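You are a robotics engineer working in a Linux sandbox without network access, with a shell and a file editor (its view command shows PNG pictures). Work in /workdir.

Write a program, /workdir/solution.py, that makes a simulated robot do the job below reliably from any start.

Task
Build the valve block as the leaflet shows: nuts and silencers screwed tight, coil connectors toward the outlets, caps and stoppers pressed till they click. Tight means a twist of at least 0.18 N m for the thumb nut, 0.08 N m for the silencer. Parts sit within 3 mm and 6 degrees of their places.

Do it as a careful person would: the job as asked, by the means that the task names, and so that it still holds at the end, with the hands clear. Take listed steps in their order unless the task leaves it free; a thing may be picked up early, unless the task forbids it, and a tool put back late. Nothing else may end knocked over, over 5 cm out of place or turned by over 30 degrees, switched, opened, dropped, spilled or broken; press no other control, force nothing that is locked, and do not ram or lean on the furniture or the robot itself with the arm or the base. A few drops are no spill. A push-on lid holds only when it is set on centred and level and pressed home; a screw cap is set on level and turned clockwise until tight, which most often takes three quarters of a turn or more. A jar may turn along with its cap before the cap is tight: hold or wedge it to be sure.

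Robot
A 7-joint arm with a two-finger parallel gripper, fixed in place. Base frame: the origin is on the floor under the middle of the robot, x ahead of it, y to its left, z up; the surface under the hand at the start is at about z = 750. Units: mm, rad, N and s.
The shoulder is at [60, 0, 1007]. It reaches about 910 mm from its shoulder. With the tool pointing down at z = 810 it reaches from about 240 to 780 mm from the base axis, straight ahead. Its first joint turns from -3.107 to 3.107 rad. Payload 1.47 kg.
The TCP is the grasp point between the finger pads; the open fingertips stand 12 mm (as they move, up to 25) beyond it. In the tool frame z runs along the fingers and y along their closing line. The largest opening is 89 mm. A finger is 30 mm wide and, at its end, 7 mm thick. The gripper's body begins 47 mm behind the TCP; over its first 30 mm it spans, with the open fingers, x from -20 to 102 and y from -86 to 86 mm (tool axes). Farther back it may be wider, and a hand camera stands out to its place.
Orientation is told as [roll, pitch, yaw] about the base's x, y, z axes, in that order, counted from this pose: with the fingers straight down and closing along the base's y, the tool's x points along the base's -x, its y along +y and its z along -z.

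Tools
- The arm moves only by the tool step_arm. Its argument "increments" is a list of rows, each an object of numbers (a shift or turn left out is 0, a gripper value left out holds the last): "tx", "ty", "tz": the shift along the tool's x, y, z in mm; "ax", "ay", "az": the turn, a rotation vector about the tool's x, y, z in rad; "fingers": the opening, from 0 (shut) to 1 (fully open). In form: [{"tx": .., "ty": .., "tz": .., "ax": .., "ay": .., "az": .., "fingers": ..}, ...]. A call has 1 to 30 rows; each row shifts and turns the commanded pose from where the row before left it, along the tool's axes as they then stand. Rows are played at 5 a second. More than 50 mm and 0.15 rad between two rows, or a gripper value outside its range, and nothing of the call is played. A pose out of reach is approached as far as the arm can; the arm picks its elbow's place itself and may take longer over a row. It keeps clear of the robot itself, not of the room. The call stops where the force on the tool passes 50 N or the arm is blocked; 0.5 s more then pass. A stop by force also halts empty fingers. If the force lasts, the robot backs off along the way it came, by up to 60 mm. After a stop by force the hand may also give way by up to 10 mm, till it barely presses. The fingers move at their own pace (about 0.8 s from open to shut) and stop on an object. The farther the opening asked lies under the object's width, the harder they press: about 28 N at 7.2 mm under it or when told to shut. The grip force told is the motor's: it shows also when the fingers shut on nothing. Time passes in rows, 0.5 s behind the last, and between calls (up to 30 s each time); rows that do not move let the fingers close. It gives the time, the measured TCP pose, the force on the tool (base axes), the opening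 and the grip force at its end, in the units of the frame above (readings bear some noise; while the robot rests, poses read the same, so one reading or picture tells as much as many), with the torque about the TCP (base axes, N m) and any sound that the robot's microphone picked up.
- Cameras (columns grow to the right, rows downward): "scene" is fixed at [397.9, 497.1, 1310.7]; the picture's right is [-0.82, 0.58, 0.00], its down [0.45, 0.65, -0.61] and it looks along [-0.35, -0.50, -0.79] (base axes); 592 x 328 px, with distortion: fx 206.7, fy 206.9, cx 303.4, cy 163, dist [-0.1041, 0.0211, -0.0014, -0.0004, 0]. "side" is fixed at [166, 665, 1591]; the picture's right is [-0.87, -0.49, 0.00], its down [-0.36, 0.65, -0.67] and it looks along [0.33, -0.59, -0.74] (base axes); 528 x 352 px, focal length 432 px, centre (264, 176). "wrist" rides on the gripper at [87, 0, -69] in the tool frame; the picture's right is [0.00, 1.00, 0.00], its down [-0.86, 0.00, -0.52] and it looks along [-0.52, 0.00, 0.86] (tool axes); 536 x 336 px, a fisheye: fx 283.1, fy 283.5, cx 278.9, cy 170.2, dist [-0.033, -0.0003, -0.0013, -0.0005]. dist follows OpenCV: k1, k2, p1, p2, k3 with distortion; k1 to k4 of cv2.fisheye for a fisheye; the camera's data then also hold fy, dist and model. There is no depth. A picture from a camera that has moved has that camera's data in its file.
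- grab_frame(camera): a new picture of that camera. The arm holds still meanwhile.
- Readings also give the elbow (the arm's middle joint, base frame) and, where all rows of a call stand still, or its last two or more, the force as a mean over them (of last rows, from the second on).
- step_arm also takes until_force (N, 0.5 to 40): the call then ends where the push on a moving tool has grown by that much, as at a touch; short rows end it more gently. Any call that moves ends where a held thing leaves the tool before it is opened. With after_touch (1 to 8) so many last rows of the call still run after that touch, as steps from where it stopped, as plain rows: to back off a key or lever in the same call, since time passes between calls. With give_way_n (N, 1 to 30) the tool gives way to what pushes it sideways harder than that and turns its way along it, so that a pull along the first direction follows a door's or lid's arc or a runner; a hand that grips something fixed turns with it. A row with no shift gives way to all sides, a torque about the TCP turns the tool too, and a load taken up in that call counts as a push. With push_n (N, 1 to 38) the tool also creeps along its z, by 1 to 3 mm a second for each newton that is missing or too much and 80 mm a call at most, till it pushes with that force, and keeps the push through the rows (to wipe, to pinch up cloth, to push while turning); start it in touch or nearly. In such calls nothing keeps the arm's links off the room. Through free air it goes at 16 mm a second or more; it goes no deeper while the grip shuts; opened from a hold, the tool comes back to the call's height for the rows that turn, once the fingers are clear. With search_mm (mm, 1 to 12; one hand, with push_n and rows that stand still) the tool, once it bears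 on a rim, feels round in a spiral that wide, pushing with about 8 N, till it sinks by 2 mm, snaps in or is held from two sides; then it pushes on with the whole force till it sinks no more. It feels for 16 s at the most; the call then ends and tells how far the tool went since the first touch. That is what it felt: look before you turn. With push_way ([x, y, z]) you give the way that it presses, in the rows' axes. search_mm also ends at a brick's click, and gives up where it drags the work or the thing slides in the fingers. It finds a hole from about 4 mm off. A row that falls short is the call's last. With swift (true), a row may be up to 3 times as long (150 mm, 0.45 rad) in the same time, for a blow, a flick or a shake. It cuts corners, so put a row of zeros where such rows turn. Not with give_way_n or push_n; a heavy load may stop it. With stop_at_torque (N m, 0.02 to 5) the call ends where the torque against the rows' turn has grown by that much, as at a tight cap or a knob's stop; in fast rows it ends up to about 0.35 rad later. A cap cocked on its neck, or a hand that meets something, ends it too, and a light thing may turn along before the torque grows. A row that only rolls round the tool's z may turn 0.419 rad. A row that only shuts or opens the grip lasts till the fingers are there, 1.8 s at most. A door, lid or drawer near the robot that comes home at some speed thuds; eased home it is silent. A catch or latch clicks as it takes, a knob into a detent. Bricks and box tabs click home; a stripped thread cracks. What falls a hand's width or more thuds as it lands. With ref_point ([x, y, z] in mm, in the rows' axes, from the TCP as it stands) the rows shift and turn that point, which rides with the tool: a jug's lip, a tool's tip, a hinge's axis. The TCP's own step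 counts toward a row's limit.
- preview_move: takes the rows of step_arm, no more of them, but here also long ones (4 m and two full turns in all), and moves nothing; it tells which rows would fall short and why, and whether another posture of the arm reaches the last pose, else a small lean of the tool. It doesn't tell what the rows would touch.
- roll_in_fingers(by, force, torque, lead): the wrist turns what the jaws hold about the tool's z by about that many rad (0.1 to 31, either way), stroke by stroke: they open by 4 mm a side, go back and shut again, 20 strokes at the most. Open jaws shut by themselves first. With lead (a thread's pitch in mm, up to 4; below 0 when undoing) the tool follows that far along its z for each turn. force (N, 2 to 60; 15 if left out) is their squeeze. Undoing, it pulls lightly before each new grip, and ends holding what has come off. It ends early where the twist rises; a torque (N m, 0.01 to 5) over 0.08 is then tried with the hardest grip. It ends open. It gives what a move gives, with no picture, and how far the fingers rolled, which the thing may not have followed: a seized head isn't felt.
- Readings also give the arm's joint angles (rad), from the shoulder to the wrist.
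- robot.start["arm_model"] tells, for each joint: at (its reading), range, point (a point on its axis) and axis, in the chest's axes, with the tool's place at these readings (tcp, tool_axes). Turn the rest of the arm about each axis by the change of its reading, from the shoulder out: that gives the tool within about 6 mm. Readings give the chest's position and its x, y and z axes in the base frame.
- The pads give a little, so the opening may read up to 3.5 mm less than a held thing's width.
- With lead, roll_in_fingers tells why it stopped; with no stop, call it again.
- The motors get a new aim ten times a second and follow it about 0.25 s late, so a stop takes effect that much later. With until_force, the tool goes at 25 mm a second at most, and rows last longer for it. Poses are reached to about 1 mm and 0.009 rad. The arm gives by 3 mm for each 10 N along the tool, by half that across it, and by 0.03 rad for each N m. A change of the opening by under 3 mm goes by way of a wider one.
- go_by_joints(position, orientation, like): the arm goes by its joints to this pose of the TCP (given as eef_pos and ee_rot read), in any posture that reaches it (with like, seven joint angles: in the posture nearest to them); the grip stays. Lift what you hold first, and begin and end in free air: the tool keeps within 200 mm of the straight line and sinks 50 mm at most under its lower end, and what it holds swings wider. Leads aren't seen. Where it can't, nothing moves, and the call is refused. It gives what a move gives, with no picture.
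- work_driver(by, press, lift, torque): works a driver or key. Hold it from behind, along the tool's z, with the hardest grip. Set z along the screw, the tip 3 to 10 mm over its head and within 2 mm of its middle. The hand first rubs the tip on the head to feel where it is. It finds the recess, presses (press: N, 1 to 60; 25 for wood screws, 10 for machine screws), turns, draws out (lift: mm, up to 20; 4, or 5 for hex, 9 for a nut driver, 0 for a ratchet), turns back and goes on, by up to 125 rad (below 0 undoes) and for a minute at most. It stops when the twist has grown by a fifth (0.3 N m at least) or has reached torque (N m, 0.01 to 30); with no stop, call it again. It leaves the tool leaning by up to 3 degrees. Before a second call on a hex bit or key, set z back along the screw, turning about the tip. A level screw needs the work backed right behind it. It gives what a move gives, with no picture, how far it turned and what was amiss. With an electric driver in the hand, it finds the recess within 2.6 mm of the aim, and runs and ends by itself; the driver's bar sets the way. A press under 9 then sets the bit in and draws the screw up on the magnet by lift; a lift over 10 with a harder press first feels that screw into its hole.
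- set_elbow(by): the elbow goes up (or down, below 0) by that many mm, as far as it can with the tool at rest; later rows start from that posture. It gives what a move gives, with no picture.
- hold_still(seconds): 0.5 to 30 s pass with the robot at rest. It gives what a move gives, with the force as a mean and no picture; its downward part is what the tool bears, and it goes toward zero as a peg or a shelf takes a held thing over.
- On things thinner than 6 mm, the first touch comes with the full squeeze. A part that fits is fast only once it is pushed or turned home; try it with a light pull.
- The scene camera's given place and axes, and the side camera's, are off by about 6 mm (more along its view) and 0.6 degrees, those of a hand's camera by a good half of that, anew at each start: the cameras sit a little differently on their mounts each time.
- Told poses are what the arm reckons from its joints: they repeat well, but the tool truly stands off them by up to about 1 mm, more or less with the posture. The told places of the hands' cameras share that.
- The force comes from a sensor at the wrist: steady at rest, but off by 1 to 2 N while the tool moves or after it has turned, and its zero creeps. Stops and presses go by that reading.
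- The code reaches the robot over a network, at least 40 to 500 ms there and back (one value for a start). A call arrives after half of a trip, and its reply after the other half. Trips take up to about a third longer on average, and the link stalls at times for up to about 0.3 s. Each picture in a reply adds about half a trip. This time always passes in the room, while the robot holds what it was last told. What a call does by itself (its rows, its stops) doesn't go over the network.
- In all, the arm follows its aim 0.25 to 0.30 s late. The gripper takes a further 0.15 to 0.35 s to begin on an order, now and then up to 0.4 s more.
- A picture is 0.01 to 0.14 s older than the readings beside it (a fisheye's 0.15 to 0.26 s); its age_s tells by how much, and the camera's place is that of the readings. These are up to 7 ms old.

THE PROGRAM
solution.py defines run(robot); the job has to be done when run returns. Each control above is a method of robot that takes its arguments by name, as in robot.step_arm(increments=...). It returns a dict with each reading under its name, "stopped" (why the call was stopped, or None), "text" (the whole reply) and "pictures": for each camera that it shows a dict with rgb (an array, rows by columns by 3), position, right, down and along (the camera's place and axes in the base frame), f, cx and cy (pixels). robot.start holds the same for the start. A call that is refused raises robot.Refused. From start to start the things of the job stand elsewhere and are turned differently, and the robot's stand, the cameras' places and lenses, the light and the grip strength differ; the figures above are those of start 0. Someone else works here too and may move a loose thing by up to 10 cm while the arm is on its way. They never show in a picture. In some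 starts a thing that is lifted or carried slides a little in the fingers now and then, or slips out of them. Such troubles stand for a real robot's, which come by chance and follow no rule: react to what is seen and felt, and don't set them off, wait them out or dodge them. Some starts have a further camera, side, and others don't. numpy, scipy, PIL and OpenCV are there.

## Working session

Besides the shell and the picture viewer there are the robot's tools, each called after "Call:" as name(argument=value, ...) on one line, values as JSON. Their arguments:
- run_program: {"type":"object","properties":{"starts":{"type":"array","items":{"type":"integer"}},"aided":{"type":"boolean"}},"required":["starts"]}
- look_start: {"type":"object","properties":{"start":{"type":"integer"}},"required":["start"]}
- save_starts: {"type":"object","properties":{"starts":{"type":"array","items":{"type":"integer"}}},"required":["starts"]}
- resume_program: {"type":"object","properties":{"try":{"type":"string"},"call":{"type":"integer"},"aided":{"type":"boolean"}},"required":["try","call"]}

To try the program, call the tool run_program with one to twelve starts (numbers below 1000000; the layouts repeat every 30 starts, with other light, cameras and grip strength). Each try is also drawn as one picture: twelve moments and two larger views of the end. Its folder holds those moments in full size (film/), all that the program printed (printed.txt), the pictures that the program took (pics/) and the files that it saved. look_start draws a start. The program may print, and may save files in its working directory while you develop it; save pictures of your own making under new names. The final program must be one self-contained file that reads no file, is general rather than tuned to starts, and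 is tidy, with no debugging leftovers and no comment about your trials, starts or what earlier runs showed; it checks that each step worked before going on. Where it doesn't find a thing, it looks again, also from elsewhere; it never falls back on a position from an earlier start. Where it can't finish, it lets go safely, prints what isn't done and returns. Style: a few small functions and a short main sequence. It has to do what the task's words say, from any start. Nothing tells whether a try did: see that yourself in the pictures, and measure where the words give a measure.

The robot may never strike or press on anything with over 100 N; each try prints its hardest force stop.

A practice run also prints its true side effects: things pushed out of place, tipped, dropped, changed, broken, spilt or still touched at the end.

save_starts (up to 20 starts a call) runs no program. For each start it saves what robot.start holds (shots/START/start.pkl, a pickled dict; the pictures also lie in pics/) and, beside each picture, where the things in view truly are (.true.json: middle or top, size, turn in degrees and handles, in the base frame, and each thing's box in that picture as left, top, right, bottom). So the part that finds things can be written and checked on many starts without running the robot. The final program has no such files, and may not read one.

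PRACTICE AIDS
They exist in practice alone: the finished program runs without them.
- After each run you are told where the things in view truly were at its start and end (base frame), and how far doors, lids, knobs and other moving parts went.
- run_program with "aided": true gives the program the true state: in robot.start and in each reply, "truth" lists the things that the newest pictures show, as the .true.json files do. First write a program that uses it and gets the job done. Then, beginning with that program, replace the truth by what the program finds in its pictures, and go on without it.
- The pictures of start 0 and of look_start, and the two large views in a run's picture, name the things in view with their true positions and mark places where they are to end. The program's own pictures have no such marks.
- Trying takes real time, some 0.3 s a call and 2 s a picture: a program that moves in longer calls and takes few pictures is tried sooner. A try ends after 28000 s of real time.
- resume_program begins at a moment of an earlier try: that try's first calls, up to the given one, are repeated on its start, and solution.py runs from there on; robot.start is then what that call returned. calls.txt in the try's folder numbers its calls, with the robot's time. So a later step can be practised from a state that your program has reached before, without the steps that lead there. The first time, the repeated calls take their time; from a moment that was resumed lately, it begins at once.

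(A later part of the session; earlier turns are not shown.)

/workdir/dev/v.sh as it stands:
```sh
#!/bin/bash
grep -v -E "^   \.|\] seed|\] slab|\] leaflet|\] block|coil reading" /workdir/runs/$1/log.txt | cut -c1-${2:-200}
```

Call:
run_program(starts=[5,17,21,27,0,14,10,26], aided=true)

```text
start 5: the program ran to its end; ended at 1378 s after 637 calls; force stops 0; side effects: none; picture: runs/016_start5/film.png
truly, at the start (base frame, mm): valve cartridge middle [504.0, 569.0, 784.0], turned 146.0 degrees; solenoid coil middle [496.0, -352.0, 765.0], turned 109.0 degrees; valve cartridge middle [716.0, 435.0, 784.0], turned -8.0 degrees; solenoid coil middle [619.0, -234.0, 781.0], turned 23.0 degrees; valve cartridge middle [454.0, 438.0, 784.0], turned -37.0 degrees; solenoid coil middle [433.0, -132.0, 765.0], turned -137.0 degrees; valve cartridge middle [739.0, 26.0, 784.0], turned -92.0 degrees; solenoid coil middle [510.0, -244.0, 781.0], turned -175.0 degrees; retaining plate middle [660.0, 100.0, 769.0], turned -90.0 degrees; coil cap middle [607.0, -8.0, 757.0], turned 51.0 degrees; coil cap middle [590.0, -99.0, 773.0], turned 105.0 degrees; coil cap middle [458.0, -29.0, 757.0], turned -2.0 degrees; coil cap middle [716.0, -199.0, 757.0], turned -110.0 degrees; thumb nut middle [527.0, 373.0, 782.0], turned 108.0 degrees; silencer middle [731.0, 313.0, 768.0], turned -64.0 degrees; test port stopper middle [376.0, 246.0, 767.0], turned 3.0 degrees
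truly, at the end (base frame, mm): valve cartridge middle [566.0, 181.0, 798.0], turned 116.0 degrees; solenoid coil middle [560.0, 181.0, 807.0], turned -90.0 degrees; valve cartridge middle [566.0, 127.0, 798.0], turned -87.0 degrees; solenoid coil middle [560.0, 127.0, 807.0], turned -90.0 degrees; valve cartridge middle [566.0, 73.0, 798.0], turned -75.0 degrees; solenoid coil middle [560.0, 72.0, 807.0], turned -90.0 degrees; valve cartridge middle [566.0, 19.0, 798.0], turned -137.0 degrees; solenoid coil middle [560.0, 19.0, 807.0], turned -88.0 degrees; retaining plate middle [566.0, 99.0, 789.0], turned -90.0 degrees; coil cap middle [566.0, 19.0, 830.0], turned 52.0 degrees; coil cap middle [566.0, 127.0, 830.0], turned 120.0 degrees; coil cap middle [566.0, 73.0, 830.0], turned -39.0 degrees; coil cap middle [566.0, 181.0, 830.0], turned -42.0 degrees; thumb nut middle [566.0, 224.0, 800.0], turned 137.0 degrees; silencer middle [518.0, 208.0, 795.0], turned -37.0 degrees; test port stopper middle [518.0, 73.0, 785.0], turned 10.0 degrees

start 17: the program ran to its end; ended at 479 s after 356 calls; force stops 0; side effects: none; picture: runs/016_start17/film.png
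truly, at the start (base frame, mm): valve cartridge middle [731.0, 245.0, 784.0], turned -27.0 degrees; solenoid coil middle [446.0, -202.0, 765.0], turned -46.0 degrees; valve cartridge middle [346.0, 92.0, 784.0], turned -1.0 degrees; solenoid coil middle [717.0, -158.0, 765.0], turned 130.0 degrees; valve cartridge middle [741.0, 432.0, 784.0], turned 55.0 degrees; solenoid coil middle [670.0, -285.0, 781.0], turned -58.0 degrees; valve cartridge middle [454.0, 469.0, 784.0], turned -138.0 degrees; solenoid coil middle [533.0, -358.0, 765.0], turned 105.0 degrees; retaining plate middle [663.0, 129.0, 769.0], turned -90.0 degrees; coil cap middle [736.0, -243.0, 757.0], turned -111.0 degrees; coil cap middle [421.0, -109.0, 757.0], turned 42.0 degrees; coil cap middle [462.0, 17.0, 757.0], turned 55.0 degrees; coil cap middle [702.0, -49.0, 757.0], turned -78.0 degrees; thumb nut middle [522.0, 435.0, 782.0], turned -90.0 degrees; silencer middle [567.0, 577.0, 768.0], turned 131.0 degrees; test port stopper middle [800.0, 366.0, 767.0], turned 97.0 degrees
truly, at the end (base frame, mm): valve cartridge middle [566.0, 19.0, 798.0], turned -90.0 degrees; solenoid coil middle [446.0, -202.0, 765.0], turned -46.0 degrees; valve cartridge middle [566.0, 73.0, 798.0], turned -9.0 degrees; solenoid coil middle [717.0, -158.0, 765.0], turned 130.0 degrees; valve cartridge middle [566.0, 181.0, 798.0], turned 36.0 degrees; solenoid coil middle [670.0, -285.0, 781.0], turned -58.0 degrees; valve cartridge middle [566.0, 127.0, 798.0], turned -175.0 degrees; solenoid coil middle [533.0, -358.0, 765.0], turned 105.0 degrees; retaining plate middle [390.0, 360.0, 753.0], turned -79.0 degrees; coil cap middle [736.0, -243.0, 757.0], turned -111.0 degrees; coil cap middle [421.0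, -109.0, 757.0], turned 42.0 degrees; coil cap middle [462.0, 17.0, 757.0], turned 55.0 degrees; coil cap middle [702.0, -49.0, 757.0], turned -78.0 degrees; thumb nut middle [522.0, 435.0, 782.0], turned -90.0 degrees; silencer middle [567.0, 577.0, 768.0], turned 131.0 degrees; test port stopper middle [800.0, 366.0, 767.0], turned 97.0 degrees
Not done: no plate was found

start 21: the program ran to its end; ended at 1427 s after 683 calls; force stops 0; side effects: none; picture: runs/016_start21/film.png
truly, at the start (base frame, mm): valve cartridge middle [573.0, 440.0, 784.0], turned -53.0 degrees; solenoid coil middle [771.0, -403.0, 765.0], turned 150.0 degrees; valve cartridge middle [716.0, 178.0, 784.0], turned 52.0 degrees; solenoid coil middle [625.0, -324.0, 781.0], turned 48.0 degrees; valve cartridge middle [757.0, 435.0, 784.0], turned 95.0 degrees; solenoid coil middle [803.0, -321.0, 765.0], turned 145.0 degrees; valve cartridge middle [451.0, 220.0, 784.0], turned 163.0 degrees; solenoid coil middle [702.0, -445.0, 765.0], turned -134.0 degrees; retaining plate middle [704.0, 4.0, 769.0], turned -94.0 degrees; coil cap middle [667.0, -165.0, 757.0], turned -177.0 degrees; coil cap middle [773.0, -52.0, 757.0], turned 118.0 degrees; coil cap middle [499.0, -336.0, 757.0], turned -18.0 degrees; coil cap middle [595.0, -418.0, 757.0], turned 3.0 degrees; thumb nut middle [608.0, 390.0, 782.0], turned 180.0 degrees; silencer middle [501.0, 354.0, 768.0], turned -147.0 degrees; test port stopper middle [513.0, 10.0, 767.0], turned 8.0 degrees
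truly, at the end (base frame, mm): valve cartridge middle [616.0, 81.0, 798.0], turned -156.0 degrees; solenoid coil middle [610.0, 81.0, 807.0], turned -89.0 degrees; valve cartridge middle [616.0, -81.0, 798.0], turned -23.0 degrees; solenoid coil middle [610.0, -81.0, 807.0], turned -90.0 degrees; valve cartridge middle [616.0, 27.0, 798.0], turned 63.0 degrees; solenoid coil middle [610.0, -26.0, 807.0], turned -90.0 degrees; valve cartridge middle [616.0, -27.0, 798.0], turned 163.0 degrees; solenoid coil middle [610.0, 27.0, 807.0], turned -90.0 degrees; retaining plate middle [616.0, 0.0, 789.0], turned -90.0 degrees; coil cap middle [616.0, 81.0, 830.0], turned -95.0 degrees; coil cap middle [616.0, -27.0, 830.0], turned 66.0 degrees; coil cap middle [616.0, -81.0, 830.0], turned 124.0 degrees; coil cap middle [616.0, 27.0, 830.0], turned 93.0 degrees; thumb nut middle [616.0, -124.0, 800.0], turned -5.0 degrees; silencer middle [568.0, 108.0, 795.0], turned -75.0 degrees; test port stopper middle [568.0, -27.0, 785.0], turned 113.0 degrees

start 27: the program crashed; ended at 1343 s after 699 calls; force stops 0; side effects: coil is still touched; picture: runs/016_start27/film.png
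truly, at the start (base frame, mm): valve cartridge middle [718.0, 343.0, 784.0], turned -143.0 degrees; solenoid coil middle [432.0, -15.0, 765.0], turned 137.0 degrees; valve cartridge middle [728.0, 410.0, 784.0], turned 40.0 degrees; solenoid coil middle [603.0, -344.0, 765.0], turned 54.0 degrees; valve cartridge middle [419.0, 254.0, 784.0], turned 180.0 degrees; solenoid coil middle [708.0, -202.0, 765.0], turned -10.0 degrees; valve cartridge middle [738.0, 251.0, 784.0], turned -110.0 degrees; solenoid coil middle [595.0, -69.0, 765.0], turned -92.0 degrees; retaining plate middle [660.0, 100.0, 769.0], turned -90.0 degrees; coil cap middle [596.0, -142.0, 773.0], turned 169.0 degrees; coil cap middle [556.0, -287.0, 773.0], turned -62.0 degrees; coil cap middle [483.0, -347.0, 757.0], turned -92.0 degrees; coil cap middle [707.0, -250.0, 757.0], turned 30.0 degrees; thumb nut middle [512.0, 323.0, 782.0], turned 95.0 degrees; silencer middle [622.0, 265.0, 768.0], turned -48.0 degrees; test port stopper middle [420.0, 213.0, 767.0], turned -15.0 degrees
truly, at the end (base frame, mm): valve cartridge middle [566.0, 73.0, 798.0], turned -56.0 degrees; solenoid coil middle [375.0, -174.0, 804.0], turned -142.0 degrees; valve cartridge middle [566.0, 127.0, 798.0], turned -9.0 degrees; solenoid coil middle [560.0, 127.0, 807.0], turned -89.0 degrees; valve cartridge middle [566.0, 19.0, 798.0], turned -166.0 degrees; solenoid coil middle [561.0, 73.0, 807.0], turned -90.0 degrees; valve cartridge middle [567.0, 181.0, 798.0], turned 34.0 degrees; solenoid coil middle [560.0, 19.0, 807.0], turned -90.0 degrees; retaining plate middle [566.0, 101.0, 789.0], turned -90.0 degrees; coil cap middle [596.0, -142.0, 773.0], turned 169.0 degrees; coil cap middle [556.0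, -287.0, 773.0], turned -62.0 degrees; coil cap middle [483.0, -347.0, 757.0], turned -92.0 degrees; coil cap middle [707.0, -250.0, 757.0], turned 30.0 degrees; thumb nut middle [566.0, -24.0, 800.0], turned 171.0 degrees; silencer middle [518.0, -8.0, 795.0], turned -36.0 degrees; test port stopper middle [518.0, 73.0, 785.0], turned 67.0 degrees
Traceback (most recent call last):
  File "solution.py", line 1458, in run
    builder.fit(slot)
    ~~~~~~~~~~~^^^^^^
  File "solution.py", line 1433, in fit
    self.set_down(slot)
    ~~~~~~~~~~~~~^^^^^^
  File "solution.py", line 1364, in set_down
    self.carry(raised(tool, 20), tool)
    ~~~~~~~~~~^^^^^^^^^^^^^^^^^^^^^^^^
  File "solution.py", line 1330, in carry
    self.arm.travel(tool, self.scene.solids(), load, then=[then])
    ~~~~~~~~~~~~~~~^^^^^^^^^^^^^^^^^^^^^^^^^^^^^^^^^^^^^^^^^^^^^^
  File "solution.py", line 956, in travel
    if self.in_reach(path + list(then)):
       ~~~~~~~~~~~~~^^^^^^^^^^^^^^^^^^^
  File "solution.py", line 939, in in_reach
    if "every row is in reach" not in verdict: log('preview', len(path), verdict[:330].replace('\n', ' '))  #DEV
                                                                         ~~~~~~~^^^^^^
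KeyError: slice(None, 330, None)

start 0: the program crashed; ended at 717 s after 324 calls; force stops 0; side effects: none; picture: runs/016_start0/film.png
truly, at the start (base frame, mm): valve cartridge middle [739.0, 156.0, 784.0], turned 25.0 degrees; solenoid coil middle [467.0, -18.0, 765.0], turned 116.0 degrees; valve cartridge middle [490.0, 300.0, 789.0], turned -97.0 degrees; solenoid coil middle [607.0, -321.0, 781.0], turned 50.0 degrees; valve cartridge middle [546.0, 454.0, 784.0], turned -108.0 degrees; solenoid coil middle [467.0, -108.0, 765.0], turned 156.0 degrees; valve cartridge middle [787.0, 384.0, 784.0], turned 79.0 degrees; solenoid coil middle [537.0, -233.0, 781.0], turned 16.0 degrees; retaining plate middle [651.0, 5.0, 769.0], turned -98.0 degrees; coil cap middle [647.0, -176.0, 757.0], turned 167.0 degrees; coil cap middle [606.0, -211.0, 773.0], turned -64.0 degrees; coil cap middle [629.0, -389.0, 773.0], turned -1.0 degrees; coil cap middle [487.0, -452.0, 757.0], turned 32.0 degrees; thumb nut middle [621.0, 369.0, 782.0], turned 75.0 degrees; silencer middle [722.0, 262.0, 759.0], turned -61.0 degrees; test port stopper middle [444.0, 335.0, 767.0], turned 28.0 degrees
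truly, at the end (base frame, mm): valve cartridge middle [566.0, -81.0, 798.0], turned -133.0 degrees; solenoid coil middle [467.0, -18.0, 765.0], turned 116.0 degrees; valve cartridge middle [566.0, -28.0, 798.0], turned -58.0 degrees; solenoid coil middle [607.0, -321.0, 781.0], turned 50.0 degrees; valve cartridge middle [566.0, 27.0, 798.0], turned -176.0 degrees; solenoid coil middle [467.0, -108.0, 765.0], turned 156.0 degrees; valve cartridge middle [566.0, 80.0, 798.0], turned 75.0 degrees; solenoid coil middle [537.0, -233.0, 781.0], turned 16.0 degrees; retaining plate middle [565.0, 0.0, 789.0], turned -90.0 degrees; coil cap middle [647.0, -176.0, 757.0], turned 167.0 degrees; coil cap middle [606.0, -211.0, 773.0], turned -64.0 degrees; coil cap middle [629.0, -389.0, 773.0], turned -1.0 degrees; coil cap middle [487.0, -452.0, 757.0], turned 32.0 degrees; thumb nut middle [566.0, -124.0, 800.0], turned 86.0 degrees; silencer middle [449.0, -269.0, 759.0], turned -171.0 degrees; test port stopper middle [444.0, 335.0, 767.0], turned 28.0 degrees
Traceback (most recent call last):
  File "solution.py", line 1458, in run
    builder.fit(slot)
    ~~~~~~~~~~~^^^^^^
  File "solution.py", line 1434, in fit
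    self.take(self.find(slot.kind)[0], slot)
    ~~~~~~~~~^^^^^^^^^^^^^^^^^^^^^^^^^^^^^^^
  File "solution.py", line 1284, in take
    arm.travel(frame(way) @ tool, scene.solids(), opening=grasp.opening, then=[tool])
    ~~~~~~~~~~^^^^^^^^^^^^^^^^^^^^^^^^^^^^^^^^^^^^^^^^^^^^^^^^^^^^^^^^^^^^^^^^^^^^^^^
  File "solution.py", line 956, in travel
    if self.in_reach(path + list(then)):
       ~~~~~~~~~~~~~^^^^^^^^^^^^^^^^^^^
  File "solution.py", line 939, in in_reach
    if "every row is in reach" not in verdict: log('preview', len(path), verdict[:330].replace('\n', ' '))  #DEV
                                                                         ~~~~~~~^^^^^^
KeyError: slice(None, 330, None)

start 14: the program crashed; ended at 1319 s after 583 calls; force stops 0; side effects: none; picture: runs/016_start14/film.png
truly, at the start (base frame, mm): valve cartridge middle [426.0, 168.0, 760.0], turned 45.0 degrees; solenoid coil middle [491.0, -396.0, 781.0], turned -52.0 degrees; valve cartridge middle [724.0, 249.0, 784.0], turned -32.0 degrees; solenoid coil middle [654.0, -348.0, 765.0], turned 46.0 degrees; valve cartridge middle [399.0, 141.0, 784.0], turned 38.0 degrees; solenoid coil middle [724.0, -266.0, 765.0], turned -86.0 degrees; valve cartridge middle [752.0, 481.0, 784.0], turned -28.0 degrees; solenoid coil middle [496.0, -127.0, 771.0], turned 20.0 degrees; retaining plate middle [668.0, 10.0, 769.0], turned -79.0 degrees; coil cap middle [640.0, -80.0, 757.0], turned -36.0 degrees; coil cap middle [454.0, 40.0, 757.0], turned -105.0 degrees; coil cap middle [458.0, -12.0, 757.0], turned -38.0 degrees; coil cap middle [495.0, -335.0, 773.0], turned 70.0 degrees; thumb nut middle [630.0, 413.0, 782.0], turned -138.0 degrees; silencer middle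 [740.0, 382.0, 768.0], turned 4.0 degrees; test port stopper middle [352.0, 388.0, 767.0], turned -177.0 degrees
truly, at the end (base frame, mm): valve cartridge middle [566.0, 77.0, 798.0], turned 135.0 degrees; solenoid coil middle [491.0, -396.0, 781.0], turned -52.0 degrees; valve cartridge middle [566.0, -31.0, 798.0], turned -137.0 degrees; solenoid coil middle [560.0, 77.0, 807.0], turned 90.0 degrees; valve cartridge middle [566.0, 23.0, 798.0], turned -7.0 degrees; solenoid coil middle [560.0, 23.0, 807.0], turned -90.0 degrees; valve cartridge middle [566.0, 131.0, 798.0], turned -39.0 degrees; solenoid coil middle [559.0, -31.0, 807.0], turned 92.0 degrees; retaining plate middle [566.0, 50.0, 789.0], turned -90.0 degrees; coil cap middle [640.0, -80.0, 757.0], turned -36.0 degrees; coil cap middle [454.0, 40.0, 757.0], turned -105.0 degrees; coil cap middle [458.0, -12.0, 757.0], turned -38.0 degrees; coil cap middle [495.0, -335.0, 773.0], turned 70.0 degrees; thumb nut middle [566.0, 174.0, 800.0], turned -62.0 degrees; silencer middle [518.0, 158.0, 795.0], turned 12.0 degrees; test port stopper middle [518.0, 77.0, 785.0], turned 138.0 degrees
Traceback (most recent call last):
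  File "solution.py", line 1458, in run
    builder.fit(slot)
    ~~~~~~~~~~~^^^^^^
  File "solution.py", line 1434, in fit
    self.take(self.find(slot.kind)[0], slot)
              ~~~~~~~~~^^^^^^^^^^^
  File "solution.py", line 1267, in find
    pictures = scene.look(self.suspect, 2 if part.stance == 0 else 4, but=part, distances=distances)
  File "solution.py", line 1048, in look
    self.arm.travel(poses[choice], self.solids())
    ~~~~~~~~~~~~~~~^^^^^^^^^^^^^^^^^^^^^^^^^^^^^^
  File "solution.py", line 956, in travel
    if self.in_reach(path + list(then)):
       ~~~~~~~~~~~~~^^^^^^^^^^^^^^^^^^^
  File "solution.py", line 939, in in_reach
    if "every row is in reach" not in verdict: log('preview', len(path), verdict[:330].replace('\n', ' '))  #DEV
                                                                         ~~~~~~~^^^^^^
KeyError: slice(None, 330, None)

start 10: the program crashed; ended at 1175 s after 467 calls; force stops 0; side effects: none; picture: runs/016_start10/film.png
truly, at the start (base frame, mm): valve cartridge middle [754.0, 367.0, 784.0], turned 0.0 degrees; solenoid coil middle [438.0, -90.0, 765.0], turned 131.0 degrees; valve cartridge middle [721.0, 428.0, 784.0], turned -107.0 degrees; solenoid coil middle [522.0, -450.0, 765.0], turned 7.0 degrees; valve cartridge middle [393.0, 236.0, 784.0], turned 14.0 degrees; solenoid coil middle [668.0, -282.0, 781.0], turned 101.0 degrees; valve cartridge middle [710.0, 175.0, 784.0], turned 124.0 degrees; solenoid coil middle [509.0, -256.0, 781.0], turned -28.0 degrees; retaining plate middle [660.0, 0.0, 769.0], turned -90.0 degrees; coil cap middle [705.0, -40.0, 757.0], turned 177.0 degrees; coil cap middle [565.0, -394.0, 773.0], turned -179.0 degrees; coil cap middle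 [663.0, -430.0, 757.0], turned -78.0 degrees; coil cap middle [618.0, -392.0, 773.0], turned 39.0 degrees; thumb nut middle [521.0, 211.0, 782.0], turned -37.0 degrees; silencer middle [613.0, 96.0, 768.0], turned -179.0 degrees; test port stopper middle [598.0, -63.0, 767.0], turned 151.0 degrees
truly, at the end (base frame, mm): valve cartridge middle [566.0, 27.0, 798.0], turned -78.0 degrees; solenoid coil middle [560.0, -27.0, 807.0], turned -90.0 degrees; valve cartridge middle [566.0, 81.0, 798.0], turned 167.0 degrees; solenoid coil middle [522.0, -450.0, 765.0], turned 7.0 degrees; valve cartridge middle [566.0, -27.0, 798.0], turned -106.0 degrees; solenoid coil middle [668.0, -282.0, 781.0], turned 101.0 degrees; valve cartridge middle [566.0, -81.0, 798.0], turned 49.0 degrees; solenoid coil middle [560.0, -81.0, 807.0], turned -90.0 degrees; retaining plate middle [565.0, 0.0, 789.0], turned -90.0 degrees; coil cap middle [705.0, -40.0, 757.0], turned 177.0 degrees; coil cap middle [565.0, -394.0, 773.0], turned -179.0 degrees; coil cap middle [663.0, -430.0, 757.0], turned -78.0 degrees; coil cap middle [618.0, -392.0, 773.0], turned 39.0 degrees; thumb nut middle [566.0, -124.0, 800.0], turned 152.0 degrees; silencer middle [518.0, -108.0, 795.0], turned -178.0 degrees; test port stopper middle [518.0, -27.0, 785.0], turned 151.0 degrees
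Traceback (most recent call last):
  File "solution.py", line 1458, in run
    builder.fit(slot)
    ~~~~~~~~~~~^^^^^^
  File "solution.py", line 1434, in fit
    self.take(self.find(slot.kind)[0], slot)
              ~~~~~~~~~^^^^^^^^^^^
  File "solution.py", line 1267, in find
    pictures = scene.look(self.suspect, 2 if part.stance == 0 else 4, but=part, distances=distances)
  File "solution.py", line 1048, in look
    self.arm.travel(poses[choice], self.solids())
    ~~~~~~~~~~~~~~~^^^^^^^^^^^^^^^^^^^^^^^^^^^^^^
  File "solution.py", line 956, in travel
    if self.in_reach(path + list(then)):
       ~~~~~~~~~~~~~^^^^^^^^^^^^^^^^^^^
  File "solution.py", line 939, in in_reach
    if "every row is in reach" not in verdict: log('preview', len(path), verdict[:330].replace('\n', ' '))  #DEV
                                                                         ~~~~~~~^^^^^^
KeyError: slice(None, 330, None)

start 26: the program ran to its end; ended at 1331 s after 701 calls; force stops 0; side effects: none; picture: runs/016_start26/film.png
truly, at the start (base frame, mm): valve cartridge middle [438.0, -170.0, 784.0], turned 176.0 degrees; solenoid coil middle [712.0, -541.0, 765.0], turned 0.0 degrees; valve cartridge middle [357.0, 63.0, 784.0], turned -21.0 degrees; solenoid coil middle [730.0, -224.0, 765.0], turned 3.0 degrees; valve cartridge middle [730.0, -100.0, 784.0], turned -28.0 degrees; solenoid coil middle [593.0, -586.0, 781.0], turned 140.0 degrees; valve cartridge middle [376.0, -205.0, 784.0], turned 19.0 degrees; solenoid coil middle [441.0, -384.0, 765.0], turned 84.0 degrees; retaining plate middle [660.0, -200.0, 769.0], turned -90.0 degrees; coil cap middle [672.0, -486.0, 773.0], turned -132.0 degrees; coil cap middle [562.0, -436.0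, 773.0], turned 58.0 degrees; coil cap middle [544.0, -656.0, 757.0], turned -177.0 degrees; coil cap middle [543.0, -375.0, 757.0], turned -43.0 degrees; thumb nut middle [548.0, 75.0, 782.0], turned -90.0 degrees; silencer middle [432.0, 64.0, 768.0], turned -41.0 degrees; test port stopper middle [436.0, -93.0, 767.0], turned 92.0 degrees
truly, at the end (base frame, mm): valve cartridge middle [566.0, -227.0, 798.0], turned -102.0 degrees; solenoid coil middle [560.0, -119.0, 807.0], turned -90.0 degrees; valve cartridge middle [566.0, -119.0, 798.0], turned -51.0 degrees; solenoid coil middle [560.0, -281.0, 807.0], turned -90.0 degrees; valve cartridge middle [566.0, -281.0, 798.0], turned -73.0 degrees; solenoid coil middle [559.0, -227.0, 807.0], turned -90.0 degrees; valve cartridge middle [566.0, -173.0, 798.0], turned 57.0 degrees; solenoid coil middle [561.0, -173.0, 807.0], turned -90.0 degrees; retaining plate middle [566.0, -200.0, 789.0], turned -90.0 degrees; coil cap middle [566.0, -119.0, 830.0], turned 172.0 degrees; coil cap middle [566.0, -227.0, 830.0], turned 36.0 degrees; coil cap middle [566.0, -173.0, 830.0], turned -127.0 degrees; coil cap middle [566.0, -281.0, 830.0], turned 17.0 degrees; thumb nut middle [566.0, -324.0, 800.0], turned -17.0 degrees; silencer middle [518.0, -92.0, 795.0], turned 37.0 degrees; test port stopper middle [518.0, -227.0, 785.0], turned -148.0 degrees
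```

```bash
cd /workdir; dev/v.sh 016_start21 170 | grep -v -E "refit|stayed|gripped|\] grasp|\] hold" | sed 's/TRUE.*//' | head -90
```

```text
[44] plate [704.23   3.   771.94] [ 0.    0.   -0.07] 0.97
[94] first touch 0.103 [ 0.44 -0.05]
[103] SEATED? cartridge [ 0.42 -0.12 -1.45] tilt 0.0 q 0.503 
[129] first touch -0.101 [0.56 0.05]
[138] SEATED? cartridge [ 0.71 -0.22 -1.16] tilt 0.0 q 0.496 
[157] TROUBLE the fingers do not hold the cartridge
[194] rest [490.   146.31 784.  ] lean 30.0 drop 0.0 stretch 272.769 wind 0.725
[202] set down True [ 1.05 -0.11  0.  ]
[226] first touch 14.9 [ 0.39 -0.02]
[245] searched -0.988 [-0.32 -0.92] None
[254] SEATED? cartridge [ 0.21 -0.66 -1.46] tilt 0.0 q 0.501 
[281] first touch 2.502 [ 0.82 -0.24]
[298] searched 1.914 [-1.49 -0.8 ] None
[309] SEATED? cartridge [ 0.58 -0.6  -1.26] tilt 0.0 q 0.507 
[316] plate [704.25   2.83 771.67] [ 0.    0.   -0.07] 0.96
[337] first touch 0.266 [0.3  0.25]
[346] SEATED? plate [ 0.35  0.61 -0.77] tilt 1.648 q 1 
[371] first touch 6.9 [-0.16 -0.76]
[437] rolled 19.024  3.7 None
[500] rolled 15.708  1.002 None
[520] rolled 0.017 the twist at the wrist rose to the torque asked for 1.102 None
[529] SEATED? thumb nut [ 0.24 -1.01 -0.77] tilt 0.0 q 0.558 
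[553] first touch 7.1 [0.67 0.5 ]
[617] rolled 19.024  4.203 None
[687] rolled 14.8 the twist at the wrist rose to the torque asked for 2.006 None
[696] SEATED? thumb nut [ 0.01  0.05 -0.6 ] tilt 0.0 q 0.556 
[719] first touch 3.1 [ 0.12 -0.57]
[790] rolled 18.117 the twist at the wrist rose to the torque asked for 0.105 None
[798] SEATED? silencer [ 0.16 -0.74 -1.83] tilt 0.0 q 0.58 
[822] first touch 2.704 [0.99 0.2 ]
[891] rolled 18.117 the twist at the wrist rose to the torque asked for -0.097 None
[900] SEATED? silencer [ 0.27 -0.26 -1.79] tilt 0.0 q 0.577 
[924] first touch -1.803 [ 0.49 -0.39]
[926] clicked before press True
[931] pressed -2.6 [-10.0, 0.5, 20.2] True
[938] SEATED? stopper [ 0.5  -0.52 -1.64] tilt 0.0 q 0.602 
[962] first touch -2.0 [ 0.9 -0.3]
[964] clicked before press True
[969] pressed -2.7 [-8.6, 0.1, 19.1] True
[976] SEATED? stopper [ 0.42 -0.4  -1.72] tilt 0.0 q 0.591 
[1008] first touch 38.098 [-0.1  -0.19]
[1013] searched -0.102 [-0.8  -0.06] stopped in row 5: it sank and bears again, or is held from two sides; the commanded pose is now the measured one
[1022] SEATED? blue coil [ 1.14 -1.03 -0.31] tilt 87.017 q 0.624 
[1043] rest [ 470.   -247.69  765.  ] lean 30.0 drop 0.0 stretch 412.179 wind -1.783
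[1051] set down True [ 0.39 -0.18  0.4 ]
[1084] first touch -0.0 [-0.23  0.04]
[1094] SEATED? black coil [ 1.51  0.86 -0.23] tilt 86.917 q 0.473 
[1114] rest [ 470.   -233.69  765.  ] lean 20.0 drop 0.0 stretch 341.121 wind 1.03
[1121] set down True [0.47 0.2  2.8 ]
[1149] first touch -0.1 [ 0.52 -0.24]
[1158] SEATED? blue coil [ 0.09 -0.38 -0.79] tilt 0.0 q 0.533 
[1179] rest [ 470.   -239.69  765.  ] lean -40.0 drop 0.0 stretch 415.659 wind 1.302
[1187] set down True [-0.66  0.38  0.1 ]
[1214] first touch 27.599 [ 0.66 -0.16]
[1222] searched 0.098 [ 1.04 -0.16] stopped in row 5: it sank and bears again, or is held from two sides; the commanded pose is now the measured one
[1231] SEATED? black coil [ 0.69 -1.04 -0.51] tilt 87.167 q 0.447 
[1246] TROUBLE the fingers met something on their way to a cap
[1290] first touch -0.5 [0.7  0.04]
[1293] clicked before press True
[1298] pressed -1.2 [-9.5, 1.4, 18.4] True
[1304] SEATED? cap [ 0.33 -0.32 -0.93] tilt 0.0 q 0.728 
[1330] first touch -0.501 [ 0.33 -0.07]
[1332] clicked before press True
[1337] pressed -1.3 [-9.8, 0.5, 19.0] True
[1344] SEATED? cap [ 0.75 -0.2  -1.18] tilt 0.0 q 0.827 
[1369] first touch -0.192 [ 0.01 -0.08]
[1372] clicked before press True
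[1377] pressed -1.1 [-9.4, -0.7, 18.8] True
[1384] SEATED? cap [ 0.46 -0.51 -0.82] tilt 0.0 q 0.723 
[1408] first touch 6.002 [0.89 0.26]
[1410] searched -0.401 [ 0.49 -0.24] stopped in row 5: it sank and bears again, or is held from two sides; the commanded pose is now the measured one
[1413] clicked before press True
[1418] pressed -1.2 [-9.6, -1.3, 18.1] True
[1425] SEATED? cap [ 0.74 -0.33 -1.28] tilt 0.0 q 0.822 
[1427] cpu 60.866
```

```bash
cd /workdir; for s in 5 17 21 27 0 14 10 26; do echo "== $s"; dev/v.sh 016_start$s 150 | grep -E "TROUBLE|gone|not in reach|cpu"; done; grep -h -o -E "\{'heard'.*" runs/016*/log.txt | cut -c1-60 | sort | uniq -c | sort -rn | head
```

```text
== 5
[898] TROUBLE a stopper is no longer where it was
[1378] cpu 55.826
== 17
[257] TROUBLE the fingers do not hold the plate
[313] TROUBLE no plate was found
[354] TROUBLE no plate was found
[394] TROUBLE no plate was found
[433] TROUBLE no plate was found
[473] TROUBLE no plate was found
[479] cpu 51.867
== 21
[157] TROUBLE the fingers do not hold the cartridge
[1246] TROUBLE the fingers met something on their way to a cap
[1427] cpu 60.866
== 27
[87] TROUBLE the fingers do not hold the cartridge
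[156] TROUBLE the fingers do not hold the cartridge
[1114] TROUBLE the fingers do not hold the black coil
[1140] TROUBLE a black coil was moved
[1154] gone black coil [ 709.85 -195.64  765.  ] -4215.565 8236.838
== 0
[303] TROUBLE a thumb nut was moved
[319] gone thumb nut [603.51 261.79 782.  ] -2171.235 4007.092
== 14
== 10
== 26
[882] TROUBLE the hand cannot get to a black coil
[942] TROUBLE the fingers do not hold the black coil
[1058] TROUBLE the fingers do not hold the black coil
[1331] cpu 61.758
     22 {'heard': 'snap'}
```

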